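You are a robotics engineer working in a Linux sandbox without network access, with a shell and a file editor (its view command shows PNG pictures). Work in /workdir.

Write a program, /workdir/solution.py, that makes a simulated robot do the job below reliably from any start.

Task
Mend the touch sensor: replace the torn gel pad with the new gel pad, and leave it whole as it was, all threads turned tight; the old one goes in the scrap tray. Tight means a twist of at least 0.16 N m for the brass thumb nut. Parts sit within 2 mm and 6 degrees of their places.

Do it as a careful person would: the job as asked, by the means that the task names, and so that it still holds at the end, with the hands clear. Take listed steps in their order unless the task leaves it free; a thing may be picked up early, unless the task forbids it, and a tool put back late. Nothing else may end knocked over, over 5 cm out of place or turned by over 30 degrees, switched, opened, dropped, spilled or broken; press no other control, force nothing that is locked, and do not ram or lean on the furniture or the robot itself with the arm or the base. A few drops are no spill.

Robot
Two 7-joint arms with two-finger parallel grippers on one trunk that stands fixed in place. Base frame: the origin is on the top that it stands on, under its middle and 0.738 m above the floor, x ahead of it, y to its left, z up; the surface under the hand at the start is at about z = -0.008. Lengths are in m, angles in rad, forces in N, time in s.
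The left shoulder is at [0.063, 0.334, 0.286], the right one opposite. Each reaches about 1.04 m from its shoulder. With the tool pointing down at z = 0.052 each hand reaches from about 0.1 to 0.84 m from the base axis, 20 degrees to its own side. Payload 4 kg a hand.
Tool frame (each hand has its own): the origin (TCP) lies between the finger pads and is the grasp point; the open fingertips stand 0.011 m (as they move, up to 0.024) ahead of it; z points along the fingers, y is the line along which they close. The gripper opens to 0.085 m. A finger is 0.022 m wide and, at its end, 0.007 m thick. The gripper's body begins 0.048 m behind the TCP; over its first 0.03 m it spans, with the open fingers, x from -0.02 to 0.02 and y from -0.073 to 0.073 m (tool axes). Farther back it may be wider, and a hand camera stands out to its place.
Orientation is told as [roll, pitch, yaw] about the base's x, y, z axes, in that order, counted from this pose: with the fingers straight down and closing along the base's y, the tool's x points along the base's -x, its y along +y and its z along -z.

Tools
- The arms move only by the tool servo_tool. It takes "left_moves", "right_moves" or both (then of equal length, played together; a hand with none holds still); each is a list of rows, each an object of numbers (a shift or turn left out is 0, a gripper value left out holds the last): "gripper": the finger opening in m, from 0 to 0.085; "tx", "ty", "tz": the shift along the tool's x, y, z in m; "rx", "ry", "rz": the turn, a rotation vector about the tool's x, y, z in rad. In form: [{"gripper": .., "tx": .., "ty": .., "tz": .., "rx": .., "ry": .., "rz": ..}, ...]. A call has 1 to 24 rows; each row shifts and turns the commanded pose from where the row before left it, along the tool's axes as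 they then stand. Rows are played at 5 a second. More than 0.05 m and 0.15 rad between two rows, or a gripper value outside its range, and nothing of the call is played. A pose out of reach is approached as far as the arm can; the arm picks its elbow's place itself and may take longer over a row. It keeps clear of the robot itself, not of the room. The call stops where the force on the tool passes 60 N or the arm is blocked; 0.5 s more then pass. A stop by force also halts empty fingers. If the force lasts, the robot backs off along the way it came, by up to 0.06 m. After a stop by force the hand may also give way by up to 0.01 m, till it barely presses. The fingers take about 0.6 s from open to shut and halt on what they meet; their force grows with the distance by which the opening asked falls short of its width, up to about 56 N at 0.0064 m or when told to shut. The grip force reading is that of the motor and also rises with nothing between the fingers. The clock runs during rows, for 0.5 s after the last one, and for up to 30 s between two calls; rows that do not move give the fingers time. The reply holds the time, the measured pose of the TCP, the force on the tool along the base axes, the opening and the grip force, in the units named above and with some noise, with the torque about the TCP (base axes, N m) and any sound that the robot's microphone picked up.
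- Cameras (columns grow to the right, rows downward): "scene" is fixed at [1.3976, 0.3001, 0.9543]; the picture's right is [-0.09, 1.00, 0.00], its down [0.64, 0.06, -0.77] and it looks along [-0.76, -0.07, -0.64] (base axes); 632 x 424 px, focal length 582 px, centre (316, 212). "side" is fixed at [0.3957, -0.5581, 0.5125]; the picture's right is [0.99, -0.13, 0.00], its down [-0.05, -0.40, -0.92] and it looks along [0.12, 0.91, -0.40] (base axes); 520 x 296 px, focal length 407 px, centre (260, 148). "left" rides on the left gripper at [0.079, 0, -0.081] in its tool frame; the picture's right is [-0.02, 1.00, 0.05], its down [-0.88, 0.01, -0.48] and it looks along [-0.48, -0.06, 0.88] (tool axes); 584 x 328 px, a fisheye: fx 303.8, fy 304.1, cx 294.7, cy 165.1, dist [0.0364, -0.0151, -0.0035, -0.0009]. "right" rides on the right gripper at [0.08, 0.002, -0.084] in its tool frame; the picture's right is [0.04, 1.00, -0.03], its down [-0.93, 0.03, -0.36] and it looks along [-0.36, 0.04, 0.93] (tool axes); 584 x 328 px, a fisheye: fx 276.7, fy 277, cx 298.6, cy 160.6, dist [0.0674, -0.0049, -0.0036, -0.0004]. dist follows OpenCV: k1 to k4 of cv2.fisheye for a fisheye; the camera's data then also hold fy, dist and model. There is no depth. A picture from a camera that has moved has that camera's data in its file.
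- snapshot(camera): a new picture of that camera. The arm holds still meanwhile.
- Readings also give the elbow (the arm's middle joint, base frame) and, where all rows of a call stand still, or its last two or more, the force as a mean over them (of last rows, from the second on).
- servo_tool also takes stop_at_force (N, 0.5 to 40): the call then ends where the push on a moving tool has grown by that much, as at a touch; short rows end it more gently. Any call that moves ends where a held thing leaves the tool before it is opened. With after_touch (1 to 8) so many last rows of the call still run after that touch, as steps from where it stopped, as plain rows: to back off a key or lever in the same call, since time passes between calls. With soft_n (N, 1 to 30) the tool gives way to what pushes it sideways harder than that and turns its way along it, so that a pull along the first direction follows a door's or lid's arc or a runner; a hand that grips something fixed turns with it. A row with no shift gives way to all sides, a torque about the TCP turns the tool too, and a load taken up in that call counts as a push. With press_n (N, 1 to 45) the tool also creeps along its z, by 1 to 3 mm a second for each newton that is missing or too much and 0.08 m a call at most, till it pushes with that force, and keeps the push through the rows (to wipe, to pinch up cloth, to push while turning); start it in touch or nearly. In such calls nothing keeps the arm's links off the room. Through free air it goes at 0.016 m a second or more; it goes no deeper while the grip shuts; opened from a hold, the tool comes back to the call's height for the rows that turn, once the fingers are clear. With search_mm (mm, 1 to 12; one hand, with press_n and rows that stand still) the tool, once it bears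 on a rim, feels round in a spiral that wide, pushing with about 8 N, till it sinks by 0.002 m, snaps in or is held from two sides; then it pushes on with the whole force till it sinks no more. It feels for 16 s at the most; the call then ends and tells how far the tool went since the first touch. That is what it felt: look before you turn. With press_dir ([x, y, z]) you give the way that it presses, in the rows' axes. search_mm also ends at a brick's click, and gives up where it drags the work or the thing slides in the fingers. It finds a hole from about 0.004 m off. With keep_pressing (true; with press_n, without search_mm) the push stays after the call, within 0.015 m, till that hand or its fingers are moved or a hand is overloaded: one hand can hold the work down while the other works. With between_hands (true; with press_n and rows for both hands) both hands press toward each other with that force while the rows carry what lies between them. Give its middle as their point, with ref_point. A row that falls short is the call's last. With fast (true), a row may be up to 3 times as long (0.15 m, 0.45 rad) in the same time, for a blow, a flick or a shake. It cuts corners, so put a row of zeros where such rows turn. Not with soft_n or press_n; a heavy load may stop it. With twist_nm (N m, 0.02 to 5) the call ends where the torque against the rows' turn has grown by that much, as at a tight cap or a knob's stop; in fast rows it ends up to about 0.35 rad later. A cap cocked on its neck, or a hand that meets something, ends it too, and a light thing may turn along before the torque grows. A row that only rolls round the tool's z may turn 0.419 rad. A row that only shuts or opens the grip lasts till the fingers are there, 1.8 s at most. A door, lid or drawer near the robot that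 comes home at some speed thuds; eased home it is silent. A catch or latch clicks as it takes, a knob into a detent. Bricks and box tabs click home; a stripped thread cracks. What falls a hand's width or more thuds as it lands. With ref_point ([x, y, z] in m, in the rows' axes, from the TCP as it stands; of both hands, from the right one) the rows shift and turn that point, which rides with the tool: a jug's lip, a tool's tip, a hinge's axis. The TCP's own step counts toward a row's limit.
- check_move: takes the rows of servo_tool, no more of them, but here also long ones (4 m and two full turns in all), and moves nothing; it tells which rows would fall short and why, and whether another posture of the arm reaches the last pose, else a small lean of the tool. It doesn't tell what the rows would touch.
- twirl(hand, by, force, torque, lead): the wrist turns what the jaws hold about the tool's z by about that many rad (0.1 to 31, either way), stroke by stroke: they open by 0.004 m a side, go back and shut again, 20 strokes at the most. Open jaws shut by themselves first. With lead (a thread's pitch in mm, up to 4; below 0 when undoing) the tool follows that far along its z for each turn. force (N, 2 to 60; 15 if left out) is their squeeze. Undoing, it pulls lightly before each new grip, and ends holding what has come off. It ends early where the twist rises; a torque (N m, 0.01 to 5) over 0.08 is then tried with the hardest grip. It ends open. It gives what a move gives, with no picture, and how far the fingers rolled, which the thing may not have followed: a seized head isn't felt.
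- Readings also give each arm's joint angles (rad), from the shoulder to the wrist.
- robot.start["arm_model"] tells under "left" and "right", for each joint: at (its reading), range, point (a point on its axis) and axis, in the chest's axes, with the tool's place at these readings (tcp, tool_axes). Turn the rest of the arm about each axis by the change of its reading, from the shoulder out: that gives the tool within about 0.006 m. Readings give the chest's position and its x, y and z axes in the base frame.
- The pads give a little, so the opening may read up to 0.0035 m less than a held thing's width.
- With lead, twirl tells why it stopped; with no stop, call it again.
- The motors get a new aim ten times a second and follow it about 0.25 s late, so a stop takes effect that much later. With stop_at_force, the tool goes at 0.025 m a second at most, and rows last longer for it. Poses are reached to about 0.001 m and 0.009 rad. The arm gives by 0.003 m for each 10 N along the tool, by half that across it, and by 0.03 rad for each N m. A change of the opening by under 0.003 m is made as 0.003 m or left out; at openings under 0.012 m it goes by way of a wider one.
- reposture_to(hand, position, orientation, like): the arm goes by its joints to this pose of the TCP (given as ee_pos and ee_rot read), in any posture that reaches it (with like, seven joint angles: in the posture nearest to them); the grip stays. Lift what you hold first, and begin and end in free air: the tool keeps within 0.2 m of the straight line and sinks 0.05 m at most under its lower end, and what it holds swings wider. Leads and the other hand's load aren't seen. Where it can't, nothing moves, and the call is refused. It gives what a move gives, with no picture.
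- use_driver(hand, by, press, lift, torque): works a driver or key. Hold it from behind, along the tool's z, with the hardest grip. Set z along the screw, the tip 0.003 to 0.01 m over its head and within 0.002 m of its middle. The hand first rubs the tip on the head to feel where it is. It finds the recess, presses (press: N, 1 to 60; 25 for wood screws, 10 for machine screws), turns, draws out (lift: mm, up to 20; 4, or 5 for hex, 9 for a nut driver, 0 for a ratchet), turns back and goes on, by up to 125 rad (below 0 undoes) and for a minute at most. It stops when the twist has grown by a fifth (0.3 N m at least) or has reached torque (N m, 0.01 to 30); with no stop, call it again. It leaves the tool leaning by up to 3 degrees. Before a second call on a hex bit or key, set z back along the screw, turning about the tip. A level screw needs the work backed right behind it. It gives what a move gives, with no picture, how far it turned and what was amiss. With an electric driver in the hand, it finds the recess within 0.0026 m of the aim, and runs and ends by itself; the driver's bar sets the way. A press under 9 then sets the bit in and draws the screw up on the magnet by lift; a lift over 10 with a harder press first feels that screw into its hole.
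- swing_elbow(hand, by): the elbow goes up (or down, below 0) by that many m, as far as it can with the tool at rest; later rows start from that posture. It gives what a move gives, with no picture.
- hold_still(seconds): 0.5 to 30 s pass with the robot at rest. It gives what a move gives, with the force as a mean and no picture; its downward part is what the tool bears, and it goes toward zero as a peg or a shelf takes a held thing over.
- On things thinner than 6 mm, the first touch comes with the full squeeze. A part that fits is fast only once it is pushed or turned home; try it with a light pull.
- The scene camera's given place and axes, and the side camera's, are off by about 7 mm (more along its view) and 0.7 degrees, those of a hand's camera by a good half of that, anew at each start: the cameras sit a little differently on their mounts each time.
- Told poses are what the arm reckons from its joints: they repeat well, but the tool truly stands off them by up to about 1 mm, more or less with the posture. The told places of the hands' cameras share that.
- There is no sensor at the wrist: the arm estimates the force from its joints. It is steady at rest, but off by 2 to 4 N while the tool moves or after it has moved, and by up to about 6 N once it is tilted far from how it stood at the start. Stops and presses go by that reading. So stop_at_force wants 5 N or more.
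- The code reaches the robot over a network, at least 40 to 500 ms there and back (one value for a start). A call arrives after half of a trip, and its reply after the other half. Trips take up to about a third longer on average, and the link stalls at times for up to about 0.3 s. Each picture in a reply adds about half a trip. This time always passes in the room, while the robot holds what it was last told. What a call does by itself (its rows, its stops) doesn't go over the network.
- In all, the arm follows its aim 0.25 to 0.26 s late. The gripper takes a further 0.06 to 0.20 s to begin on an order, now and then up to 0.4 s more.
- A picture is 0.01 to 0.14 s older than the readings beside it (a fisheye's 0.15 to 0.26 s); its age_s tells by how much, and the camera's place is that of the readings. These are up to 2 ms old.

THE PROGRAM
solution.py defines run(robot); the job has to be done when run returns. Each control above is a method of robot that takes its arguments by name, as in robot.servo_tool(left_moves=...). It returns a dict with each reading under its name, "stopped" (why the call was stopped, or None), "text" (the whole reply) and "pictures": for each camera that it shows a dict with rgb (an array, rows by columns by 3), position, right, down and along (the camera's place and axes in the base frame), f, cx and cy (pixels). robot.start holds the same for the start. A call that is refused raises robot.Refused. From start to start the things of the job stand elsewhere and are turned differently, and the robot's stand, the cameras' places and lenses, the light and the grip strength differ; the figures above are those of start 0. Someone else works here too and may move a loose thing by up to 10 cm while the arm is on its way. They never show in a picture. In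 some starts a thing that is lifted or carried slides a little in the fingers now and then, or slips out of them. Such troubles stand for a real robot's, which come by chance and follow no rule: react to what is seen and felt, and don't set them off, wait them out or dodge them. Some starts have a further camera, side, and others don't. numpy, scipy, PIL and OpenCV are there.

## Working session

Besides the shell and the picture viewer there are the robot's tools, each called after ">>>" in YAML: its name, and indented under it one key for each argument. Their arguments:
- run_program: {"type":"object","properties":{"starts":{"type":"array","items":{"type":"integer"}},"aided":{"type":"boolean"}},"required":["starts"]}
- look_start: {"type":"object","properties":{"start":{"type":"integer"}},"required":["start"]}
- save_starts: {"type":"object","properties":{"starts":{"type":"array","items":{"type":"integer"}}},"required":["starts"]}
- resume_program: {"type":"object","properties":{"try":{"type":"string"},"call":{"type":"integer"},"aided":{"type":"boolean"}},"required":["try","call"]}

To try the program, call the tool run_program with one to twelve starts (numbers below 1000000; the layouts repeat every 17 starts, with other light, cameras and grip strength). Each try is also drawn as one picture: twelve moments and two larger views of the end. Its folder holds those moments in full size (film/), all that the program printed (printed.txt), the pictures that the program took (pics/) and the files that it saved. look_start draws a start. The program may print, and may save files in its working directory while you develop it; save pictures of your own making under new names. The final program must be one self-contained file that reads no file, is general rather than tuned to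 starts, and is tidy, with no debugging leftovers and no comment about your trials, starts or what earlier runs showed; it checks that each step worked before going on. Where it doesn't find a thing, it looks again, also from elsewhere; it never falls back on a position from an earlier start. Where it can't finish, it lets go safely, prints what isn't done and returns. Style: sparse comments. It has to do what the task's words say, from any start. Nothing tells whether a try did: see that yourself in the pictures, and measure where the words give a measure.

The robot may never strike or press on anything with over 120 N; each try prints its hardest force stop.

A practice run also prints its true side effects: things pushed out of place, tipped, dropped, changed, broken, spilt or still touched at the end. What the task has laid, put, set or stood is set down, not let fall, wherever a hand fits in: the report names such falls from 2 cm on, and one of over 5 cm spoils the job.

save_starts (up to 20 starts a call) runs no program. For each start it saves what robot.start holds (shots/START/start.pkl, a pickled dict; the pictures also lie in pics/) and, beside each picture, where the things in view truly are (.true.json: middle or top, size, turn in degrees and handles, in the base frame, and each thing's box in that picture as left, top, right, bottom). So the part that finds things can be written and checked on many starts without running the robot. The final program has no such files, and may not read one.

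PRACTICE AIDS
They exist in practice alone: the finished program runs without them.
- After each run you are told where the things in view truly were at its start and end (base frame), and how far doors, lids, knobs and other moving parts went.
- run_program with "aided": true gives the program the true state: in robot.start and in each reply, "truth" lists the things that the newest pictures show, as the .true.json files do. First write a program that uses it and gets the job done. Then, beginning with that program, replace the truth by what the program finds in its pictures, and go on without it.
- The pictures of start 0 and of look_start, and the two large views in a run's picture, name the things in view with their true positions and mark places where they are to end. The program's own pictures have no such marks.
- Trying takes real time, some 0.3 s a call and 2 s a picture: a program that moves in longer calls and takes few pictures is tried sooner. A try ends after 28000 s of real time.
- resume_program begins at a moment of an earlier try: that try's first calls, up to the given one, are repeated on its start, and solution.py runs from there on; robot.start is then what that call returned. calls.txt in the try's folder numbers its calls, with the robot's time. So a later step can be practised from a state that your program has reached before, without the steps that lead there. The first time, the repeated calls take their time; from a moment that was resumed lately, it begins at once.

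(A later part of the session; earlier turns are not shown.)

```bash
cd /workdir && cat src/e_find.py
```

```text
# ---------------------------------------------------------------- finding things

def coloured(rgb, colour):
    hsv = cv2.cvtColor(np.float32(rgb).reshape(-1, 1, 3) / 255, cv2.COLOR_RGB2HSV)
    hue, saturation, value = np.moveaxis(hsv.reshape(np.shape(rgb)), -1, 0)
    if colour == "pale":
        return (saturation < 0.33) & (value > 0.28)
    if colour == "metal":
        return ~coloured(rgb, "green") & (saturation < 0.65) & (value > 0.28)
    low, high, least = {"orange": (10, 37, 0.55), "yellow": (34, 70, 0.55),
                        "green": (105, 178, 0.25), "brass": (25, 66, 0.3)}[colour]
    match = (hue > low) & (hue < high) & (saturation > least) & (value > 0.1)
    return match | (value > 0.93) if colour == "brass" else match


def blobs(view, colour):
    mask = coloured(cv2.GaussianBlur(view.rgb, (0, 0), 0.8), colour).astype(np.uint8)
    mask = cv2.morphologyEx(mask, cv2.MORPH_OPEN, np.ones((3, 3)))
    contours, _ = cv2.findContours(mask, cv2.RETR_EXTERNAL, cv2.CHAIN_APPROX_NONE)
    return sorted((c for c in contours if cv2.contourArea(c) > 100), key=cv2.contourArea, reverse=True)


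def hood_places(views):
    """Rough places of orange things of the hood's size, the likeliest first."""
    found = []
    for view in views:
        for blob in blobs(view, "orange"):
            place = view.on_plane(blob[:, 0].mean(0), 0.075)
            area = cv2.contourArea(blob) * (norm(place - view.eye) / view.focal[0]) ** 2
            if 0.003 < area < 0.018 and norm(place) < 1.0:
                around = place + lattice(box(0.015, 0.015, -0.01, 0.01), 0.01)
                votes = sum((coloured(colours_at(v, v.project(around)), "orange") & v.sees(around)).mean()
                            for v in views)
                found.append((-votes * min(area, 0.007) ** 2, place))
    places = []
    for place in cheapest(found):
        if all(norm(place - other) > 0.07 for other in places):
            places.append(place)
    return places


def footprint(view, colour, foot, top, smallest, largest):
    """Pose and size of an upright coloured box that is wholly in view, or None."""
    for blob in blobs(view, colour):
        if not view.covers(blob[:, 0]).all():
            continue
        low, high = (cv2.convexHull(np.float32(view.on_plane(blob[:, 0], z)[:, :2] / MM)) for z in (foot, top))
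        area, common = cv2.intersectConvexConvex(low, high)
        if area <= 0:
            continue
        centre, sides, degrees = cv2.minAreaRect(common)
        size = np.sort(sides)[::-1] * MM
        if (size > smallest).all() and (size < largest).all() and area > 0.85 * np.prod(sides):
            yaw = np.radians(degrees + (90 if sides[0] < sides[1] else 0))
            return level((centre[0] * MM, centre[1] * MM, foot), yaw), size
    return None


def edge_field(view, grid, others):
    """Edge directions, as doubled angles, of the picture laid flat on the grid."""
    pixels = np.float32(view.project(grid))
    image = cv2.GaussianBlur(cv2.remap(view.rgb, pixels, None, cv2.INTER_LINEAR), (0, 0), 0.8)
    gradient = cv2.Sobel(image, -1, 1, 0) / 8 + 1j * cv2.Sobel(image, -1, 0, 1) / 8
    field = (gradient ** 2).sum(-1) / ((np.abs(gradient) ** 2).sum(-1) + 80)
    coarse = view.sees(grid[::3, ::3], others)
    seen = np.kron(coarse, np.ones((3, 3)))[:len(grid), :len(grid)] * view.covers(pixels, 4)
    return np.float32(field.real * seen), np.float32(field.imag * seen)


def search(view, part, spot, posture, radius, others, keep):
    """Turn and slide the part about a spot to where its outline meets the most edges; gives (cost, pose)."""
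    yaws = all_round(2 * int(10 + 200 * part.size[0]))
    if abs(posture[2, 2]) > 0.999:
        yaws = yaws[:1 if part.kind == "nut" else len(yaws) // 2]
    guesses = [level(spot, yaw) @ posture for yaw in yaws]
    centre = apply(guesses[0], part.middle)
    cell = max(1.1 * norm(centre - view.eye) / view.focal[0], part.size[0] / 55)
    shifts = int(radius / cell)
    grid = square_grid(centre, radius + 1.2 * norm(part.size), cell)
    real, imaginary = edge_field(view, grid, others)
    span, found = 2 * shifts + 1, []
    for guess in guesses:
        points, R = apply(guess, part.points), guess[:3, :3]
        index = rim_seen(view.eye, part, guess)
        index = index[::max(1, len(index) // 50)]
        if len(index) < 12:
            continue
        flat, ahead = (view.eye + (p - view.eye) * (centre[2] - view.eye[2]) / (p[:, 2:] - view.eye[2])
                       for p in (points[index], points[index] + part.tangents[index] @ R.T * MM))
        angles = 2 * np.arctan2(*(ahead - flat).T[1::-1]) + np.pi
        cells = np.clip(np.round((flat - grid[0, 0]) / cell).astype(int) - shifts, 0, len(grid) - span)
        score = np.zeros((span, span), np.float32)
        for (j, i, _), angle in zip(cells, np.float32(angles)):
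            score += real[i:i + span, j:j + span] * np.cos(angle)
            score += imaginary[i:i + span, j:j + span] * np.sin(angle)
        for _ in range(max(2, keep // len(guesses))):
            _, peak, _, (j, i) = cv2.minMaxLoc(score)
            found.append((peak / len(index), frame(((j - shifts) * cell, (i - shifts) * cell, 0)) @ guess))
            cv2.circle(score, (j, i), 8, -99, -1)
    kept = []
    for peak, pose in sorted(found, key=lambda item: -item[0]):
        if sum(apart(pose, other) < 0.01 for _, other in kept) < 3 and looks_like(view, part, pose, others):
            kept.append((-peak, pose))
            if len(kept) == keep:
                break
    return kept


def looks_like(view, part, pose, others=()):
    points = apply(pose, part.face)
    points = points[view.sees(points, others)]
    return len(points) > 2 and coloured(colours_at(view, view.project(points)), part.colour).mean() > 0.65


def shows_tear(view, pad, pose):
    points = apply(pose, lattice(box(10, 5, 24, 24), 1) * pad.scale * MM)
    grey = colours_at(view, view.project(points)).mean(-1)
    return np.percentile(grey, 6) < 0.65 * np.percentile(grey, 70)


def tray_solids(pose, size):
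    x, y = size / 2
    walls = [b for s in (-1, 1) for b in (box(0.003, y, 0, 0.025, x=s * (x - 0.003)),
                                          box(x, 0.003, 0, 0.025, y=s * (y - 0.003)))]
    return [(pose, b) for b in (box(x, y, -0.004, -0.001), *walls)]


def tray_shown(view, pose, size, others):
    points = apply(pose, lattice(box(*size / 2 - 0.01, 0, 0), 0.008))
    points = points[view.sees(points, others + grown(view.hand, 0.004))]
    note("   tray shown", len(points), coloured(colours_at(view, view.project(points)), "yellow").mean())
    return len(points) > 10 and coloured(colours_at(view, view.project(points)), "yellow").mean() > 0.85


def plain(view):
    """Pixels without an edge or a strong colour."""
    smooth = cv2.GaussianBlur(view.rgb, (0, 0), 1.5)
    light = np.log(smooth.mean(-1) + 30)
    slope = np.hypot(cv2.Sobel(light, -1, 1, 0), cv2.Sobel(light, -1, 0, 1)) / 8
    return (slope < 0.03) & (np.ptp(smooth, axis=-1) < 0.3 * smooth.max(-1) + 12)


class Table:
    """Where the bare table top is, as far as it is seen around the sensor."""

    CELL = 0.005

    def __init__(self, views, sensor, solids):
        self.grid = square_grid(sensor[:3, 3], 0.6, self.CELL)
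        solids = grown(solids, 0.008)
        near = norm(self.grid - sensor[:3, 3]) < 0.15
        votes = np.zeros(self.grid.shape[:2])
        for view in views:
            pixels = view.project(self.grid)
            seen = view.sees(self.grid, solids + grown(view.hand, 0.004))
            grey = sample(cv2.GaussianBlur(view.rgb.mean(-1), (0, 0), 1.5), pixels)
            usual = np.median(grey[seen & near])
            even = seen & (sample(cv2.erode(np.float32(plain(view)), np.ones((3, 3))), pixels) > 0.5)
            patches, _ = ndimage.label(even & (grey < 2.2 * usual + 20))
            seeds = np.bincount(patches[near & (grey < 1.3 * usual)], minlength=1)
            bare = np.isin(patches, 1 + np.flatnonzero(seeds[1:] > 20))
            votes += bare * 2.0 - seen
        covered = np.all([behind(self.grid, v.eye, grown(solids, 0.012)) for v in views], 0)
        pieces, _ = ndimage.label(ndimage.binary_opening((votes > 0) | covered, iterations=2))
        self.mask = pieces == pieces[len(pieces) // 2, len(pieces) // 2]
        specks, _ = ndimage.label(~self.mask)
        self.mask |= np.bincount(specks.ravel())[specks] < 25
        self.inside = ndimage.distance_transform_edt(self.mask) * self.CELL
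        self.outside = ndimage.distance_transform_edt(~self.mask) * self.CELL
        # What is not bare table may rise like the leaflet does, which leans away from the sensor.
        crossed = self.read(1.0 * (self.inside < 0.02), np.linspace(sensor[:3, 3], self.grid, 60)).mean(0)
        depth = np.maximum(self.outside, crossed * norm(self.grid - sensor[:3, 3]) - 0.025)
        self.hazard = np.where(self.mask, -1, np.minimum(1.6 * (depth - 0.004), TALLEST))

    def read(self, layer, points):
        return sample(layer, (points - self.grid[0, 0]) / self.CELL)

    def patches(self, view, part, solids):
        """Pixels amid patches of the part's colour that stand out on the table, those nearest to its size first."""
        pixels = view.project(self.grid)
        rgb, seen = colours_at(view, pixels), self.mask & view.sees(self.grid, solids + grown(view.hand, 0.004))
        usual = np.median(rgb[seen], 0) if seen.any() else 0
        labels, count = ndimage.label(seen & coloured(rgb, part.colour) & ((rgb - 1.4 * usual).max(-1) > 10))
        shares = np.bincount(labels.ravel()) * self.CELL ** 2 / np.prod(part.size[:2])
        return cheapest((abs(np.log(shares[k])), pixels[labels == k].mean(0))
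                        for k in range(1, count + 1) if 0.15 < shares[k] < 5)


TALLEST = 0.29
```

```bash
cd /workdir && cat src/f_arm.py
```

```text
# ---------------------------------------------------------------- the arms

def rows_along(poses):
    steps = [inv(A) @ B for A, B in zip(poses, poses[1:])]
    return [dict(zip(("tx", "ty", "tz", "rx", "ry", "rz"), map(float, [*S[:3, 3], *turn_of(S)]))) for S in steps]


class Arm:
    WRIST = np.array([0, 0, -0.31])
    UPPER_ARM, FOREARM = 0.42, 0.314
    BEHIND_HAND = np.vstack([lattice(box(0.03, 0.035, -0.11, -0.065, x=0.085), 0.015),
                             lattice(box(0.048, 0.048, -0.25, -0.1), 0.04),
                             lattice(box(0.065, 0.065, -0.37, -0.25), 0.05)])

    def __init__(self, robot, hand):
        self.robot, self.hand = robot, hand
        model = robot.start["arm_model"][hand]
        self.shoulder = np.add(robot.start["chest position"], [*model["point"][0][:2], model["point"][1][2]])
        self.sense = np.sign(model["axis"][0][2])
        self.snapped = False
        self.read(robot.start)
        self.forget_aim()
        self.mount = inv(self.pose) @ View(robot.start["pictures"][hand]).told
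        self.fix = np.eye(4)
        self.stowed = False

    def read(self, reply):
        keys = "ee_pos", "ee_rot", "finger_gap", "grasp_force", "joint angles", "elbow"
        position, angles, self.gap, self.squeeze, self.joints, self.elbow = (reply[f"{self.hand}_{k}"] for k in keys)
        self.pose = frame(position, Rotation.from_euler("xyz", angles).as_rotvec()) @ FINGERS_DOWN
        self.stopped, self.text = reply["stopped"] or "", reply["text"]
        self.snapped |= "snap" in self.text

    def forget_aim(self, strained=False):
        """Go on from the measured pose. Under strain the commanded one lies elsewhere, as the next move shows."""
        self.aim, self.readings = self.pose, 0 if strained else 1

    def bearing(self, point):
        return np.arctan2(*(point - self.shoulder)[1::-1])

    def twist(self, pose):
        """The wrist's roll, from the middle of its range."""
        return wrap(yaw_of(pose) - self.bearing(apply(pose, self.WRIST)) - np.pi)

    def strain(self, pose):
        """How awkward a pose is: twisted, leaning, far, near, or with a straight wrist. Infinite if out of reach."""
        if pose[2, 2] > -0.4 or abs(slant_of(pose)) > 0.95:
            return np.inf
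        wrist, twist = apply(pose, self.WRIST) - self.shoulder, abs(self.twist(pose))
        span, radius = norm(wrist), norm(wrist[:2])
        if not 0.26 < span < 0.71 or radius < 0.17 or twist > 2.4:
            return np.inf
        forearm = np.arcsin(wrist[2] / span) - np.arccos(
            (self.FOREARM ** 2 + span ** 2 - self.UPPER_ARM ** 2) / (2 * self.FOREARM * span))
        bend = forearm - np.arctan2(pose[2, 2], pose[:2, 2] @ wrist[:2] / radius)
        if bend < 0.1:
            return np.inf
        return (0.5 * twist ** 2 + 3 * abs(lean_of(pose)) + 6 * abs(slant_of(pose))
                + 30 * max(0, span - 0.66) + 8 * max(0, 0.4 - bend))

    def tangled(self):
        return abs(self.joints[4]) > 1.6 or self.joints[5] < 0

    def raise_elbow(self, slack=0.3):
        wrist = apply(self.pose, self.WRIST) - self.shoulder
        upright, plane = np.cross(wrist, UP), np.cross(wrist, self.elbow - self.shoulder)
        if upright @ plane < np.cos(slack) * norm(upright) * norm(plane):
            before = self.pose
            self.read(self.robot.swing_elbow(hand=self.hand, by=0.3))
            note(norm((before - self.pose)[:3, 3]) > 0.002 and ("   elbow moved the tool", (before - self.pose)[:3, 3]))
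            self.forget_aim()

    def sweep(self, start, end):
        """Poses from start to end that wind the wrist the right way and keep off the arm's own base."""
        roll = self.sense * self.joints[6]
        a, b = ([*(apply(T, self.WRIST) - self.shoulder), self.twist(T), lean_of(T), slant_of(T)]
                for T in (start, end))
        a[3] = roll + wrap(a[3] - roll)
        count = min(16, int(max(apart(start, end) / 0.039, norm(np.subtract(a, b)[3:]) / 0.25)) + 1)
        nearest, poses = min(0.3, norm(a[:2]), norm(b[:2])), []
        for x, y, z, twist, lean, slant in np.linspace(a, b, count + 1)[1:-1]:
            out = max(1, nearest / np.hypot(x, y))
            wrist = self.shoulder + [x * out, y * out, z]
            poses.append(tool(wrist, self.bearing(wrist) + np.pi + twist, lean, slant) @ frame(-self.WRIST))
        return [start, *poses, end]

    def can_follow(self, poses):
        try:
            reply = self.robot.check_move(**{f"{self.hand}_moves": rows_along([self.aim, *poses])})
        except self.robot.Refused:
            return False
        note("short" in reply["text"] and ("   check", reply["text"][:150], poses[-1][:3, 3]))
        return "short" not in reply["text"]

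    def servo(self, rows, **options):
        self.read(self.robot.servo_tool(**{f"{self.hand}_moves": rows}, **options))
        if self.stopped:
            self.forget_aim()

    def move(self, *goals, gap=None, step=0.04, rest=0, touch=None):
        """Go through the goals. With touch (N), tell whether something was met on the way."""
        path = [self.aim]
        for goal in goals:
            start, change = path[-1], inv(path[-1]) @ goal
            count = int(np.ceil(max(norm(change[:3, 3]) / step, norm(turn_of(change)) / 0.135, 0.1)))
            path += [between(start, goal, (k + 1) / count) for k in range(count)]
        path += path[-1:] * rest
        for first in range(1, len(path), 24):
            piece = path[first:first + 24]
            rows = rows_along([self.aim, *piece])
            if gap is not None:
                rows[0]["gripper"] = float(gap)
            self.aim = piece[-1]
            self.servo(rows, **({"stop_at_force": touch} if touch else {}))
            if touch and "force" in self.stopped:
                return True
            if self.stopped:
                raise Trouble(self.stopped)
            if not touch:
                self.check_aim()
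        return False

    def check_aim(self):
        miss = inv(self.aim) @ self.pose
        if self.readings and (norm(miss[:3, 3]) > 4 * MM or norm(turn_of(miss)) > 0.028):
            self.forget_aim(strained=True)
            note("   miss", miss[:3, 3], turn_of(miss))
            raise Trouble("the arm fell short")
        # Rows add to the commanded pose, which the readings only scatter around.
        self.readings += 1
        self.aim = between(self.aim, self.pose, 1 / min(self.readings, 12))

    def touch_down(self, goal, step=2 * MM, beyond=0.012, early=MM):
        """Sink to the goal and beyond until something bears the tool; a stop that comes early must repeat."""
        for _ in range(4):
            before = self.pose[2, 3]
            if not self.move(raised(goal, -beyond), step=step, touch=7):
                return False
            note("   touch at", round((self.pose - goal)[2, 3] / MM, 1), np.round((self.pose - goal)[:2, 3] / MM, 1))
            if not goal[2, 3] + early < self.pose[2, 3] < before - MM:
                break
        return True

    def press(self, force, **options):
        self.servo([{"tz": 0.0}] * 8, press_n=force, **options)
        note("   press", force, options, self.pose[:3, 3], self.stopped[28:70], self.text.split("first touch")[1:])
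        self.forget_aim(strained=not self.stopped)

    def pull_up(self, rise, tries):
        """Rise slowly, and aim higher while something holds the tool back; tells whether it got away."""
        enough = self.pose[2, 3] + 0.6 * rise
        for _ in range(tries):
            self.servo(rows_along([raised(self.aim, dz) for dz in np.linspace(0, rise, 13)]) + [{"tz": 0.0}] * 4)
            if self.stopped or self.pose[2, 3] > enough:
                break
        note("   pull", (self.pose[2, 3] - enough + 0.6 * rise) / MM, self.stopped, self.text.split(self.hand + "_contact_force")[1][:24])
        self.forget_aim(strained=not self.stopped)
        if "left the tool" in self.stopped:
            raise Trouble(self.stopped)
        return self.pose[2, 3] > enough

    def grip(self, gap):
        self.servo([{"gripper": float(np.clip(gap, 0, 0.085))}, {"tz": 0.0}, {"tz": 0.0}])

    def twirl(self, **options):
        self.read(self.robot.twirl(hand=self.hand, **options))
        note("   twirl", options, self.pose[:3, 3], self.gap, self.stopped, self.text.split("fingers rolled")[-1][:8])
        self.forget_aim()

    def reposture(self, radius, height, lean):
        """Untwist the arm, with the wrist at that radius and height and at its present bearing."""
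        bearing = self.bearing(apply(self.pose, self.WRIST))
        wrist = apply(level(self.shoulder * [1, 1, 0], bearing), (radius, 0, height))
        pose = tool(wrist, bearing + np.pi, lean) @ frame(-self.WRIST)
        if self.pose[2, 3] < 0.4:
            with suppress(Trouble):
                self.move(at_height(self.aim, 0.42))
        self.read(self.robot.reposture_to(
            hand=self.hand, position=pose[:3, 3].tolist(),
            orientation=Rotation.from_matrix((pose @ FINGERS_DOWN)[:3, :3]).as_euler("xyz").tolist(),
            like=[float(self.sense * bearing), 0.2, 0.0, 1.2, 0.0, 1.2, 0.0]))
        note("   reposture", self.hand, self.joints, self.stopped)
        self.forget_aim()

    def stow(self):
        if not self.stowed:
            self.reposture(0.2, 0.9, 1.2)
            self.stowed = True

    def unstow(self):
        self.reposture(0.38, 0.73, 0.2)
        self.stowed = False

    def view(self):
        return View(self.robot.snapshot(camera=self.hand)["pictures"][self.hand], self)
```

```bash
cd /workdir && cat src/g_bench.py
```

```text
# ---------------------------------------------------------------- the bench: what is where, and ways across it

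class Bench:
    def __init__(self, robot):
        self.robot = robot
        self.arms = [Arm(robot, "left"), Arm(robot, "right")]
        self.arm = self.table = self.tray = self.held = self.grasp = None
        self.base, self.hood = Part("base", "base"), Part("dust hood", "hood")
        self.nuts = [Part("first thumb nut", "nut"), Part("second thumb nut", "nut")]
        self.plate, self.ring = Part("clamp plate", "plate"), Part("light ring", "ring")
        self.torn, self.new = Part("torn gel pad", "pad"), Part("new gel pad", "pad")
        self.parts = [self.base, self.hood, *self.nuts, self.plate, self.ring, self.torn, self.new]
        self.sights = []

    @property
    def ground(self):
        return self.base.pose[2, 3]

    def solids(self, without=None):
        found = [solid for part in self.parts if part.pose is not None and part not in (without, self.held)
                 for solid in part.solids()]
        return found + (tray_solids(*self.tray) if self.tray else [])

    def hand_points(self, poses, gap):
        points = np.vstack([Arm.BEHIND_HAND, *(lattice(b, 0.012) for b in hand_boxes(gap))])
        return np.vstack([apply(T, points) for T in poses])

    def hazard(self, points):
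        return self.table.read(self.table.hazard, points) if self.table else np.full(len(points), TALLEST)

    def route(self, goal, gap):
        """Up, across and down to the goal, as low as is clear."""
        start = self.arm.aim
        if apart(start, goal) < 0.006 and turn_between(start, goal) < 0.1:
            return [at_height(start, max(start[2, 3], goal[2, 3])), goal]
        way = self.arm.sweep(at_height(start, 0), at_height(goal, 0))
        points = self.hand_points(way, max(gap, self.arm.gap))
        if self.held:
            points = np.vstack([points, *(apply(T @ inv(self.grasp.pose), self.held.body) for T in way)])
        below = np.maximum(tops(points, grown(self.solids(), (0.015, 0.015, 0))), self.hazard(points))
        unforeseen = 0.055 if apart(start, goal) > 0.06 else 0.01
        height = max((np.maximum(below, unforeseen) - points[:, 2]).max() + 0.02, min(start[2, 3], goal[2, 3]))
        heights = np.linspace(max(height, start[2, 3]), max(height, goal[2, 3]), len(way))
        return [*(raised(T, z) for T, z in zip(way, heights)), goal]

    def risk(self, pose, gap):
        points = self.hand_points([pose], gap)
        return max(0, (self.hazard(points) - points[:, 2]).max())

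    def attainable(self, poses, gap, without=None, margin=0.0):
        """Those of the tool poses that the hand can get to, the ones clear of anything unknown first."""
        solids, clear = grown(self.solids(without), (3 * MM, 3 * MM, 0)), []
        for pose in itertools.islice((T for T in poses if np.isfinite(self.arm.strain(T))), 120):
            low = raised(pose, -margin)
            points, risk = self.hand_points([low], gap), self.risk(low, gap)
            below = np.maximum(tops(points, solids), self.ground if self.table else -1)
            if (points[:, 2] > below - MM).all() and not (margin and risk):
                clear.append((np.ceil(risk / 0.015), pose))
        for pose in cheapest(clear)[:30]:
            if self.arm.can_follow(self.route(pose, gap)):
                note(self.risk(pose, gap) > 0 and ("   risk", self.risk(pose, gap)))
                yield pose

    def go(self, goal, gap=None):
        arm = self.arm
        way = self.route(goal, gap or arm.gap)[:-1]
        while len(way) > 2 and abs(arm.twist(goal) - arm.twist(arm.aim)) + 4 * apart(goal, arm.aim) > 1:
            arm.move(*way[:8], gap=gap)
            arm.raise_elbow()
            way = way[8:] or way[-1:]
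        risk = self.risk(goal, gap or arm.gap)
        arm.move(*way, raised(goal, min(risk, way[-1][2, 3] - goal[2, 3])), gap=gap, rest=2)
        if risk and arm.move(goal, rest=2, touch=10):
            raise Trouble("something is in the hand's way")

    def look(self, point, distance, twist, lean=0.35, aside=0.0):
        """A picture of a place from about that distance and side, or None."""
        arm = self.arm
        gap = None if self.held else 0.085
        if arm.tangled() and not self.held:
            arm.unstow()
        back = frame(-apply(arm.mount, np.array([aside, -0.12, 1]) * distance))
        poses = [raised(tool(point, arm.bearing(point) + np.pi + twist + turn, lean + nod) @ back, higher)
                 for higher, nod, turn in itertools.product((0, 0.06, 0.13), (0, 0.25, -0.35, -0.7), (0, -0.5, 0.5))]
        for pose in itertools.islice(self.attainable(poses, gap or arm.gap, margin=0.02), 3):
            try:
                self.go(pose, gap)
                return arm.view()
            except Trouble:
                if self.held:
                    raise
        return None

    def looks(self, point, distance, *angles):
        return filter(None, (self.look(point, distance, *np.atleast_1d(angle)) for angle in angles))

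    # ------------------------------------------------------------ the sensor

    def place_of(self, part):
        side = 2 * self.nuts.index(part) - 1 if part.kind == "nut" else 0
        return side * STUD_X, 0, part.drawing.get("seat", 0)

    def add_sights(self, views):
        shown = [self.hood] if self.hood.seated else [self.plate, *self.nuts]
        for view, part in itertools.product(views, [self.base, *shown]):
            others = [] if part is self.hood else grown(self.solids(part), (0, 0, -MM))
            self.sights.append((view, part, self.place_of(part), others))

    def set_sensor(self, pose, scale):
        for part in self.parts:
            built_in = part is not self.new and part.pose is part.seat
            part.resize(scale)
            part.seat = pose @ frame(np.array(self.place_of(part)) * scale * MM)
            if built_in:
                part.pose = part.seat

    def fit_sensor(self, free, reaches):
        pose = fit(self.sights, self.base.pose, free, reaches)
        self.set_sensor(pose, self.base.scale)
        scores = [agreement(view, part, part.seat, others) for view, part, _, others in self.sights]
        note("sensor", pose[:3, 3], np.degrees(yaw_of(pose)), self.base.scale, self.arm.fix[:3, 3], turn_of(self.arm.fix), np.round(scores, 2))
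        return np.mean(scores)

    def rough_places(self):
        yield from hood_places([View(p) for p in self.robot.start["pictures"].values()])[:2]
        for arm in self.arms:
            arm.stow()
        cameras = self.robot.start["pictures"]
        yield from hood_places([View(self.robot.snapshot(camera=c)["pictures"][c]) for c in cameras])[:3]

    def use(self, arm):
        for other in self.arms:
            if other is not arm:
                other.stow()
        if arm is not self.arm or arm.stowed:
            arm.unstow()
        self.arm = arm

    def find_sensor(self):
        """Find the closed sensor from high up; gives the pictures."""
        for place in self.rough_places():
            self.use(min(self.arms, key=lambda arm: abs(norm((place - arm.shoulder)[:2]) - 0.45)))
            views = list(self.looks(place, 0.37, 0, (-1.1, 0.35, 0.25), (1.1, 0.35, 0.25)))
            for view in views:
                outline_seen = footprint(view, "orange", 0.043, 0.093, (0.095, 0.055), (0.145, 0.095))
                if outline_seen is None:
                    continue
                self.arm.fix[:], self.sights = np.eye(4), []
                self.set_sensor(at_height(outline_seen[0], -0.005), outline_seen[1][0] / 0.119)
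                self.add_sights([view])
                self.fit_sensor(FLAT + (2,) + SCALE, (10, 6, 4))
                self.sights = []
                self.add_sights(views)
                if self.fit_sensor(FLAT + (2,) + SCALE + MOUNT, (16, 12, 8, 5, 3, 2, 2)) > 0.6:
                    return views
        raise Trouble("the sensor was not found")

    def touch_table(self):
        """The table's height where the shut fingers meet it."""
        arm = self.arm
        spots = [(cost, spot @ tool(UP * (tip_reach(0) + 0.03), 0)) for cost, spot in self.free_spots(self.nuts[0])]
        poses = cheapest((cost + arm.strain(T), T) for cost, T in spots)
        for pose in itertools.islice(self.attainable(poses, 0, margin=0.03), 0, 12, 4):
            self.go(pose, 0.0)
            arm.move(raised(pose, -0.023), step=0.005, touch=10)
            touched = arm.touch_down(raised(pose, -0.03), step=MM, early=-1)
            height = arm.pose[2, 3] - tip_reach(0)
            note("table", height, self.ground)
            if touched and abs(height - self.ground) < 5 * MM:
                return height
        raise Trouble("the table was not felt where it was seen")

    def measure_studs(self):
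        first = len(self.sights)
        self.add_sights(self.looks(self.plate.pose[:3, 3], 0.17, (-1.2, 0), (0, 0), (1.2, 0)))
        self.fit_sensor(FLAT + SCALE + MOUNT, (4, 3, 2, 2))
        self.sights = [sight for sight in self.sights[first:] if sight[1] is not self.base]
        if not self.sights or self.fit_sensor(FLAT, (3, 2, 2)) < 0.5:
            raise Trouble("the clamp plate and its nuts were not seen under the hood")

    def survey(self):
        """Pictures from several sides and a touch fix the sensor's pose and size, and the camera's mount."""
        self.table = self.tray = None
        views = self.find_sensor()
        self.spot_tray(views)
        self.table = Table(views, self.base.pose, self.solids())
        self.add_sights(self.looks(apply(self.hood.pose, (0, 0, 0.02)), 0.22,
                                   (1.3, -0.1), (0, 0.35, 0.5), (0, 0.35, -0.5), (-1.3, -0.1)))
        self.fit_sensor(FLAT + (2,) + SCALE + MOUNT, (8, 5, 3, 2, 2))
        self.set_sensor(at_height(self.base.pose, self.touch_table()), self.base.scale)
        self.fit_sensor(FLAT + SCALE + MOUNT, (5, 3, 2, 2))
        self.find(self.new, self.base.pose[:3, 3], views)
        if not self.spot_tray(views):
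            self.find_tray()
        views += self.looks(self.tray[0][:3, 3], 0.45, 0.9, -0.6)
        self.table = Table(views, self.base.pose, self.solids())
        note(dump(self, views))

    # ------------------------------------------------------------ loose things

    def free_spots(self, part):
        table = self.table
        standing = [np.zeros(3), *(arm.shoulder * [1, 1, 0] for arm in self.arms)]
        solids = self.solids(part) + (grown(self.new.solids(), 0.03) if part is self.hood else [])
        free = table.mask & (tops(table.grid, grown(solids, table.CELL)) < -0.5)
        for foot in standing:
            free &= norm(table.grid - foot) > 0.1
        room = ndimage.distance_transform_edt(free) * table.CELL
        # The top certainly spans what stands on it.
        known = np.vstack([standing, *(apply(T, corners(b)) for T, b in self.solids())])
        span = cv2.convexHull(np.float32(known[:, :2]))
        centres = table.grid[::3, ::3][room[::3, ::3] > 0.025] * [1, 1, 0] + self.ground * UP
        loose = [solid for solid in solids if apart(solid[0], self.base.pose) > 0.05]
        loose = tops(table.grid, grown(loose, min(0.026, part.size[1] / 2))) > -0.5
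        passing = table.read(loose * 1.0, np.linspace(self.base.pose[:3, 3], centres, 20)).mean(0)
        beyond = np.array([max(0, -cv2.pointPolygonTest(span, tuple(map(float, c[:2])), True)) for c in centres])
        reach = norm((centres - self.arm.shoulder)[:, :2])
        costs = ((4 + 8 * passing) * norm(centres - self.base.pose[:3, 3]) + 10 * beyond
                 + 12 * np.maximum(0, 0.1 - table.read(table.inside, centres))
                 + 30 * np.maximum(0, abs(reach - 0.46) - 0.14))
        rim, ranks, spots = lattice(box(*part.size[:2] / 2, 0, 0), 0.015), 2 ** np.arange(9) - 1, []
        for yaw in yaw_of(self.base.pose) + all_round(8):
            margin = table.read(room, centres[:, None] + apply(level((0, 0, 0), yaw), rim)).min(1)
            total = costs + 100 * np.maximum(0, 0.032 - margin) + 100 * (margin < 0.015)
            spots += [(total[k], level(centres[k], yaw)) for k in np.argsort(total).take(ranks, mode="clip") if total[k] < 100]
        return spots

    def scan(self, centre, distance):
        """Pictures of a place from several sides, then of the table around it."""
        yield from self.looks(centre, distance, 0, 1.2)
        yield from self.looks(centre, 0.45, -1.2, 0)
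        for bearing in all_round(6):
            point = apply(level(centre, bearing), (0.27, 0, 0))
            if self.table.read(self.table.outside, point[None])[0] < 0.08:
                yield from self.looks(point, 0.4, 0)

    def spot_tray(self, views):
        for view in views:
            tray = footprint(view, "yellow", self.ground + 0.004, self.ground + 0.026, (0.11, 0.08), (0.19, 0.14))
            if tray:
                self.tray = tray
                note("tray", tray[0][:3, 3], np.degrees(yaw_of(tray[0])), tray[1])
                return True
        return False

    def find_tray(self):
        if not self.spot_tray(self.scan((self.tray[0] if self.tray else self.base.pose)[:3, 3], 0.36)):
            raise Trouble("the scrap tray was not found")

    def fallen(self, view, part, pixel, heights):
        """Rough poses of the part, lying anyhow near that pixel on things of those heights."""
        others, (upright, *tilted) = self.solids(part), part.postures()
        ways = [*itertools.product(heights, tilted), *((z + dz, upright) for z in heights for dz in (0, 0.012, 0.024))]
        found = []
        for z, posture in ways:
            rise = apply(posture, part.middle)[2]
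            found += search(view, part, view.on_plane(pixel, z + rise) - rise * UP, posture, 0.035, others, 3)
        return cheapest(found)[:10]

    def support(self, part, pose):
        return max(self.ground, *tops(apply(pose, part.face), self.solids(part)))

    def deck(self, part):
        """The height of the sensor's top as it is built up now."""
        return tops(apply(self.base.pose, [(0, 0.021, 0)]), self.solids(part))[0]

    def likeliest(self, views, part, poses):
        """Those of the poses that the views bear out; one that floats or is sunk into something counts less."""
        others, found = self.solids(part), []
        for pose in poses:
            score = min(agreement(view, part, pose, others) for view in views)
            body = apply(pose, part.body)
            air = (body[:, 2] - np.maximum(tops(body, grown(others, (-2 * MM, -2 * MM, 0))), self.ground)).min()
            doubt = 0.04 * (tilt_of(pose) > 0.3)
            if doubt or apart(pose, part.seat) > 3 * MM:
                doubt += np.clip((abs(air) - MM) * (40 if len(views) > 1 else 5), 0, 0.2)
            if score > 0.5 and body[:, 2].min() > self.ground - (0.006 if len(views) > 1 else 0.03):
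                found.append((doubt - score, pose))
        note("   likeliest", len(views), part.name, [(round(-s, 2), apply(T, part.middle), round(np.degrees(tilt_of(T)))) for s, T in sorted(found, key=lambda i: i[0])[:3]])
        return cheapest(found)

    def sightings(self, view, part, centre):
        """Poses in which the part may be lying in this picture, the likeliest first."""
        others = self.solids(part)
        found = search(view, part, [*centre[:2], self.ground], np.eye(4), 0.75 * view.eye[2], others, 12)
        poses = [fit_part([view], part, T, others) for _, T in found if self.could_lie(part, T)]
        alike = [s for s in others if part.colour in ("pale", "metal") or apart(s[0], self.base.pose) > 0.01]
        rough = self.fallen(view, part, view.project(self.plate.seat[:3, 3]), [self.deck(part)])
        for pixel in self.table.patches(view, part, grown(alike, 2 * MM))[:3]:
            rough += self.fallen(view, part, pixel, [self.ground])
        poses += [fit_part([view], part, T, others, free=FREE) for T in (part.seat, *rough) if self.could_lie(part, T)]
        return self.likeliest([view], part, poses)

    def could_lie(self, part, pose):
        """Amid bare table, not inside the sensor, and not where its twin is."""
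        middle, face = apply(pose, part.middle), apply(pose, part.face)
        around = middle + np.array(circle(norm(part.size[:2]) / 2 / MM + 22, 0))[:, :3] * MM
        others = [other for other in self.parts if other is not part and other.pose is not None]
        sensor = [solid for other in others if other.seated for solid in other.solids()]
        twins = [apply(other.pose, other.middle) for other in others if other.kind == part.kind]
        return ((self.table.read(self.table.outside, around) < 0.004).mean() > 0.35
                and (tops(face, sensor) < face[:, 2] + 0.003).mean() > 0.7
                and all(norm(middle[:2] - twin[:2]) > 0.012 for twin in twins))

    def confirm(self, part, pose):
        """Take a close look from two sides, and if the part is there or near by, keep its pose."""
        others, middle = self.solids(part), apply(pose, part.middle)
        views, rough, heights = [], [pose], [self.ground]
        if apart(pose, self.base.pose) < 0.1:
            rough += [part.seat]
            heights += [self.ground + self.base.boxes[0, 1, 2], self.deck(part)]
        for view in self.looks(middle, 0.2, (-0.7, 0.05), (0.7, 0.05)):
            views.append(view)
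            rough += self.fallen(view, part, view.project(middle), heights)
            poses = (fit_part(views, part, T, others, free=FREE, reaches=(4, 3, 2, 2)) for T in rough)
            poses = [T for T in poses if self.could_lie(part, T) and self.right_one(view, part, T)]
            poses = self.likeliest(views, part, poses)
            if not poses:
                return False
        if not views:
            return False
        pose = self.levelled(views, part, poses[0])
        if part.pose is not None and np.trace((inv(part.pose) @ pose)[:2, :2]) < 0:
            pose = pose @ level((0, 0, 0), np.pi)
        part.pose, part.strayed = pose, False
        note("   confirm", part.name, pose[:3, 3], np.degrees([yaw_of(pose), tilt_of(pose)]))
        return True

    def levelled(self, views, part, pose):
        """The pose laid on its nearest face, at the height of its seat or support if near, where the views allow."""
        others = self.solids(part)

        def score(T):
            return min(agreement(view, part, T, others) for view in views)

        if part.kind == "nut":
            pose = pose @ level((0, 0, 0), np.arctan2(pose[2, 1], pose[2, 0]))
        up = pose[2, :3]
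        face, angle = np.sign(up) * (abs(up) == abs(up).max()), np.arccos(min(1, abs(up).max()))
        if angle * part.size[0] > 0.01:
            return pose
        laid = pose @ frame(part.middle, np.cross(face, up) / np.sinc(angle / np.pi)) @ frame(-part.middle)
        foot = apply(laid, part.body)[:, 2].min()
        heights = (part.seat[2, 3], 2 * MM), (self.support(part, laid), 4 * MM), (foot, MM)
        fits = (fit_part(views, part, raised(laid, z - foot), others) for z, slack in heights if abs(z - foot) < slack)
        return next((T for T in fits if score(T) > score(pose) - 0.15), pose)

    def right_one(self, view, part, pose):
        if part.kind == "pad" and tilt_of(pose) < 0.5 and shows_tear(view, part, pose) != (part is self.torn):
            return False
        return looks_like(view, part, pose, self.solids(part))

    def find(self, part, centre, views=()):
        tried = []
        for view in itertools.chain(views, self.scan(centre, 0.3)):
            before = len(tried)
            for pose in self.sightings(view, part, centre):
                near = [apart(pose, other) < 0.025 for other in tried]
                if len(tried) < before + 2 and sum(near) < 2 and not any(near[before:]):
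                    if self.confirm(part, pose):
                        return
                    tried.append(pose)
        raise Lost(f"the {part.name} was not found")
```

```bash
cd /workdir && head -c 29000 src/h_job.py
```

```text
# ---------------------------------------------------------------- the repair

class Repair(Bench):
    PLAY, BITE = 0.014, 0.011
    TIGHT = 0.26

    def __init__(self, robot):
        super().__init__(robot)
        self.failed_grasps = []

    def tool_poses(self, goals, grasp):
        """The tool's (cost, pose) for each (cost, pose) of a part in that grasp, if in reach and above the table."""
        hand = self.hand_points([grasp.pose], grasp.width + self.PLAY)
        poses = ((cost + self.arm.strain(goal @ grasp.pose), goal @ grasp.pose) for cost, goal in goals
                 if (hand @ goal[2, :3]).min() + goal[2, 3] > self.ground - MM)
        return [(cost, pose) for cost, pose in poses if np.isfinite(cost)]

    def destination(self, part, goals, grasp):
        return next(self.attainable(cheapest(self.tool_poses(goals, grasp)), grasp.width + self.PLAY, part), None)

    def plan(self, part, goals):
        """A grasp that serves both where the part lies and at one of the goals, or None."""
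        turns = all_round(24)[:12] if part.kind == "nut" else [0]
        alike, options = [(0, part.pose @ level((0, 0, 0), turn)) for turn in turns], []
        to_seat = any(apart(goal, part.seat) < MM for _, goal in goals)
        for grasp in part.grasps(to_turn=part.on_stud or part.kind == "nut" and to_seat):
            here = self.tool_poses(alike, grasp)
            there = here and self.tool_poses(goals, grasp)
            for cost, pose in here if there else ():
                cost += 20 * np.ceil(self.risk(pose, grasp.width + self.PLAY) / 0.015)
                cost += 4 * sum(apart(pose, T) < 0.012 and turn_between(pose, T) < 0.3 for T in self.failed_grasps)
                options.append((grasp.cost + cost + min(c for c, _ in there), (pose @ inv(grasp.pose), grasp)))
        open_ones = ((pose, grasp) for pose, grasp in cheapest(options)
                     if self.destination(part, [(0, pose)], grasp) is not None)
        for pose, grasp in itertools.islice(open_ones, 40):
            if self.destination(part, goals, grasp) is not None:
                part.pose = pose
                return grasp
        return None

    # ------------------------------------------------------------ goals

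    def laid(self, part, spots, tilt_cost):
        """A toppled part comes only as near to upright as the wrist can turn it in one go."""
        if not part.toppled:
            return spots
        return [(cost + tilt_cost * tilt_of(posture), spot @ posture @ level((0, 0, 0), turn))
                for posture in part.postures() for turn in all_round(2) for cost, spot in spots]

    def table_spots(self, part):
        return self.laid(part, self.free_spots(part), 25)

    def tray_spots(self, part):
        pose, size = self.tray
        return self.laid(part, [(20 * abs(x), pose @ level((x, 0, 0), yaw))
                                for x in (0, -size[0] / 6, size[0] / 6) for yaw in all_round(12)], 0)

    def seats(self, part):
        """None for a part that lies askew: it is laid flat first."""
        as_it_was = part.kind not in ("nut", "pad")
        return [(2.5 * turn * as_it_was, part.seat @ level((0, 0, 0), turn))
                for turn in all_round(12 if part.kind == "nut" else 2) if part.flat]

    def set_aside(self, part):
        return part.flat and part.pose[2, 3] < self.ground + 0.03 and apart(part.pose, self.base.pose) > 0.05

    def in_tray(self, part):
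        pose, size = self.tray
        points = apply(inv(pose) @ part.pose, part.body)
        return (np.abs(points[:, :2]) < size / 2).all() and points[:, 2].min() < 0.006

    def installed(self, part):
        return part.seated and (part.fastened or part.kind not in ("nut", "hood"))

    # ------------------------------------------------------------ handling

    @property
    def carried(self):
        return self.arm.pose @ inv(self.grasp.pose)

    def inspect(self, part, grasp):
        """Look at a part that lies flat from just above that grasp, and correct its pose."""
        if not part.flat:
            return
        gap, others = min(0.085, grasp.width + 0.03), self.solids(part)
        stations = (raised(part.pose @ grasp.pose, dz) for dz in (0.06, 0.045, 0.08, 0.03))
        above = next(self.attainable(stations, gap), None)
        part.strayed = True
        if above is None:
            raise Trouble("there is no room to look at it")
        self.go(above, gap)
        view = self.arm.view()
        poses = [fit_part([view], part, part.pose, others, free=(2,) if part.on_stud else FLAT, reaches=reaches)
                 for reaches in ((3, 2, 2), (8, 5, 3, 2), (16, 10, 5, 3, 2))]
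        scores = [agreement(view, part, pose, others) - 0.03 * k for k, pose in enumerate(poses)]
        pose = poses[np.argmax(scores)]
        note("inspect", part.name, np.round(scores, 2), pose[:3, 3], np.round((inv(part.pose) @ pose)[:3, 3] / MM, 1), round(np.degrees(yaw_of(inv(part.pose) @ pose)), 1))
        if max(scores) < 0.65 or not self.right_one(view, part, pose):
            raise Trouble("it is not seen where it should be")
        part.pose, part.strayed = pose, False

    def holds(self, grasp):
        return self.arm.squeeze > 8 and abs(self.arm.gap - grasp.width) < 3 * MM

    def pick(self, part, grasp):
        arm, screwed, pose = self.arm, part.on_stud, part.pose @ grasp.pose
        if screwed:
            pose = self.over_stud(part, yaw_of(pose), 5.5 * MM)
        along_pads = UP - pose[2, 1] * pose[:3, 1]
        self.go(frame(0.04 * along_pads) @ pose, grasp.width + self.PLAY)
        part.strayed, part.fastened = True, False
        self.failed_grasps.append(pose)
        if arm.touch_down(pose, step=5 * MM, beyond=0) and arm.pose[2, 3] > pose[2, 3] + 2 * MM:
            raise Trouble("something is in the fingers' way")
        if screwed:
            self.unscrew(part)
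        arm.grip(grasp.width - self.BITE)
        note("   grip", arm.gap, arm.squeeze, grasp.width, np.round((inv(pose) @ arm.pose)[:3, 3] / MM, 1), "twist", round(arm.twist(pose), 2), round(lean_of(pose), 2), round(slant_of(pose), 2), np.round(grasp.pose[:3, 3] / MM))
        if not self.holds(grasp):
            raise Trouble("the fingers missed it")
        self.failed_grasps.clear()
        in_hand = inv(grasp.pose)
        if not screwed:
            in_hand[[0, 2], 3] = (inv(arm.pose) @ part.pose)[[0, 2], 3]
        self.held, self.grasp = part, grasp._replace(pose=inv(in_hand))

    def lift(self):
        if apart(self.arm.pose, self.base.pose) > 0.06:
            self.arm.move(raised(self.arm.aim, 0.03), step=0.01)
        elif not self.arm.pull_up(0.03, tries=4):
            raise Trouble("it is stuck")

    def carry(self, goals, hover):
        """Take the held part to above the best of the goals; gives the tool's pose at the goal."""
        pose = self.destination(self.held, goals, self.grasp)
        if pose is None:
            raise Trouble("its place is out of reach")
        self.go(raised(pose, hover))
        return pose

    def release(self, pose):
        """Let go of the part, which has come to rest with the tool near that pose."""
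        part, arm, self.held = self.held, self.arm, None
        part.pose = pose @ inv(self.grasp.pose)
        part.pose[:2, 3] = self.carried[:2, 3]
        arm.grip(self.grasp.width + self.PLAY)
        arm.move(raised(arm.aim, 0.03), step=0.01)

    def set_down(self, pose):
        if not self.arm.touch_down(pose):
            raise Trouble("nothing bears it there")
        self.release(pose)

    def put_aside(self, part):
        self.lift()
        self.set_down(self.carry(self.table_spots(part), 0.025))

    def put_in_tray(self, part):
        self.lift()
        for _ in range(3):
            pose = self.carry(self.tray_spots(part), 0.04)
            if tray_shown(self.arm.view(), *self.tray, grown(part.solids(self.carried), 0.005)):
                return self.set_down(pose)
            self.find_tray()
        raise Trouble("the tray is not under it")

    def check_grip(self):
        """See that the held part lies in the fingers as it was taken, or only hangs a little lower."""
        arm, part, others = self.arm, self.held, self.solids()
        view, start = arm.view(), self.carried
        if part.kind == "nut":
            start = start @ level((0, 0, 0), yaw_of(self.grasp.pose))
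        poses = [fit_part([view], part, start, others, free=(0, 2), reaches=reaches)
                 for reaches in ((3, 2, 2), (8, 5, 3, 2), (20, 12, 6, 3, 2))]
        scores = [agreement(view, part, pose, others) - 0.04 * k for k, pose in enumerate(poses)]
        aside, _, up = (inv(start) @ poses[np.argmax(scores)])[:3, 3]
        note("   in hand", np.round(scores, 2), round(aside / MM, 1), round(up / MM, 1))
        sag = 3 * MM if part.kind in ("nut", "pad") else part.proud
        if not self.holds(self.grasp) or max(scores) < 0.45 or abs(aside) > 3 * MM or -up > sag:
            raise Trouble("it lies badly in the fingers")

    def put_on_seat(self, part):
        arm = self.arm
        self.lift()
        stud_top = tops(self.nuts[0].seat[None, :3, 3], self.solids())[0]
        pose = self.carry(self.seats(part), stud_top + 0.015 - part.seat[2, 3])
        self.check_grip()
        arm.snapped = False
        doubtful = part.proud - 2.2 * MM * (part.kind == "nut")
        arm.touch_down(pose, step=1.5 * MM, early=doubtful)
        before = np.inf
        while pose[2, 3] + doubtful < arm.pose[2, 3] < before - 1.5 * MM:
            before = arm.pose[2, 3]
            arm.press(12, search_mm=3)
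        if arm.pose[2, 3] > pose[2, 3] + part.proud:
            raise Trouble("it did not go on")
        if part.kind == "nut":
            return self.screw_on(part, pose)
        if part is self.hood:
            self.snap_on(part)
        self.release(pose)

    def snap_on(self, hood):
        arm = self.arm
        for force in (20, 34, 45):
            arm.press(force)
            if arm.snapped:
                break
        else:
            arm.servo([{"tz": 0.5 * MM}] * 5 + [{"tz": 0.0}] * 3)
        arm.press(3)
        hood.fastened = arm.snapped

    # ------------------------------------------------------------ the nuts

    def over_stud(self, nut, yaw, tips):
        """The tool's pose with the fingertips that high over the plate, where they pass over the gel."""
        return tool(nut.seat[:3, 3] + UP * (tips + tip_reach(nut.size[0])), yaw)

    def unscrew(self, nut):
        arm = self.arm
        for k in range(8):
            arm.twirl(by=-31.0, lead=-1.0, force=30 if k < 4 else 60)
            if "come off" in arm.stopped:
                return
            if "nothing" in arm.stopped:
                break
            if k or arm.stopped:
                # At the end of its thread the nut may want a firmer pull than the twirl gives.
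                arm.grip(nut.size[0] - self.BITE)
                if arm.pull_up(4 * MM, tries=1):
                    return
                arm.grip(nut.size[0] + 0.01)
                arm.forget_aim(strained=True)
            arm.move(self.over_stud(nut, yaw_of(arm.pose), 5.5 * MM))
        raise Trouble("it did not come off its stud")

    def screw_on(self, nut, pose):
        arm = self.arm
        self.held, nut.pose = None, pose @ inv(self.grasp.pose)
        for k in range(8):
            arm.twirl(by=12.5 if k else 5.0, lead=1.0, torque=self.TIGHT, force=30)
            nut.fastened = "twist" in arm.stopped
            if arm.stopped:
                break
            arm.move(self.over_stud(nut, yaw_of(arm.pose), 7.5 * MM))
        arm.grip(nut.size[0] + self.PLAY)
        arm.move(raised(arm.aim, 0.03), step=0.01)

    # ------------------------------------------------------------ the steps

    def free_hand(self):
        """Set down whatever is still held, and rise."""
        arm, part = self.arm, self.held
        if not self.table:
            return
        if part and arm.squeeze > 8:
            try:
                return self.put_aside(part)
            except Trouble as trouble:
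                print(f"{part.name}: {trouble}")
            if self.held and arm.squeeze > 8:
                arm.touch_down(at_height(arm.aim, self.ground), step=3 * MM, beyond=0)
                self.release(arm.pose)
        if self.held:
            pose, self.held = self.carried, None
            part.pose = level([*pose[:2, 3], self.support(part, pose)], yaw_of(pose))
        arm.grip(arm.gap + self.PLAY)
        arm.move(raised(arm.aim, 0.04), step=0.01)

    def bring(self, part, goals, put, done):
        """Move the part, until it has been set down and is seen to be where it belongs."""
        note("=== bring", part.name, put.__name__)
        placed = False
        for _ in range(14):
            try:
                if part.strayed and not self.confirm(part, part.pose):
                    self.find(part, part.pose[:3, 3])
                if placed and done(part):
                    return
                grasp, way = self.plan(part, goals(part)), put
                if grasp is None:
                    grasp, way = self.plan(part, self.table_spots(part)), self.put_aside
                if grasp is None:
                    raise Lost(f"the {part.name} cannot be grasped where it lies")
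                self.inspect(part, grasp)
                placed = False
                self.pick(part, grasp)
                way(part)
                placed = True
                self.inspect(part, self.grasp)
                part.strayed |= not done(part)
            except (Trouble, self.robot.Refused) as trouble:
                print(f"{part.name}: {trouble}")
                self.free_hand()
        raise Lost(f"the {part.name} could not be brought to its place")

    def take_off(self, part):
        self.bring(part, self.table_spots, self.put_aside, self.set_aside)

    def scrap(self, part):
        self.find_tray()
        self.bring(part, self.tray_spots, self.put_in_tray, self.in_tray)

    def install(self, part):
        self.bring(part, self.seats, self.put_on_seat, self.installed)

    def steps(self):
        clamp = [*self.nuts, self.plate, self.ring]
        yield "find the sensor, the new pad and the tray", self.survey
        yield "take off the dust hood", self.take_off, self.hood
        yield "find the studs", self.measure_studs
        for part in clamp:
            yield f"take off the {part.name}", self.take_off, part
        yield "put the torn gel pad in the scrap tray", self.scrap, self.torn
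        for part in (self.new, *clamp[::-1], self.hood):
            yield f"fit the {part.name}", self.install, part

    def persist(self, name, step, *parts):
        for _ in range(3):
            try:
                return step(*parts)
            except (Trouble, self.robot.Refused) as trouble:
                print(f"Trying to {name}: {trouble}")
                self.free_hand()
        raise Lost(f"it was not possible to {name}")


def run(robot):
    job = Repair(robot)
    steps = list(job.steps())
    try:
        while steps:
            job.persist(*steps[0])
            steps.pop(0)
        print("The sensor is mended, and the torn pad is in the scrap tray.")
    except (Lost, Trouble, robot.Refused) as reason:
        print(f"Stopped: {reason}. Not done: {'; '.join(step[0] for step in steps)}.")
    try:
        job.free_hand()
    except (Trouble, robot.Refused) as reason:
        print(f"The hand could not be drawn back: {reason}.")
```

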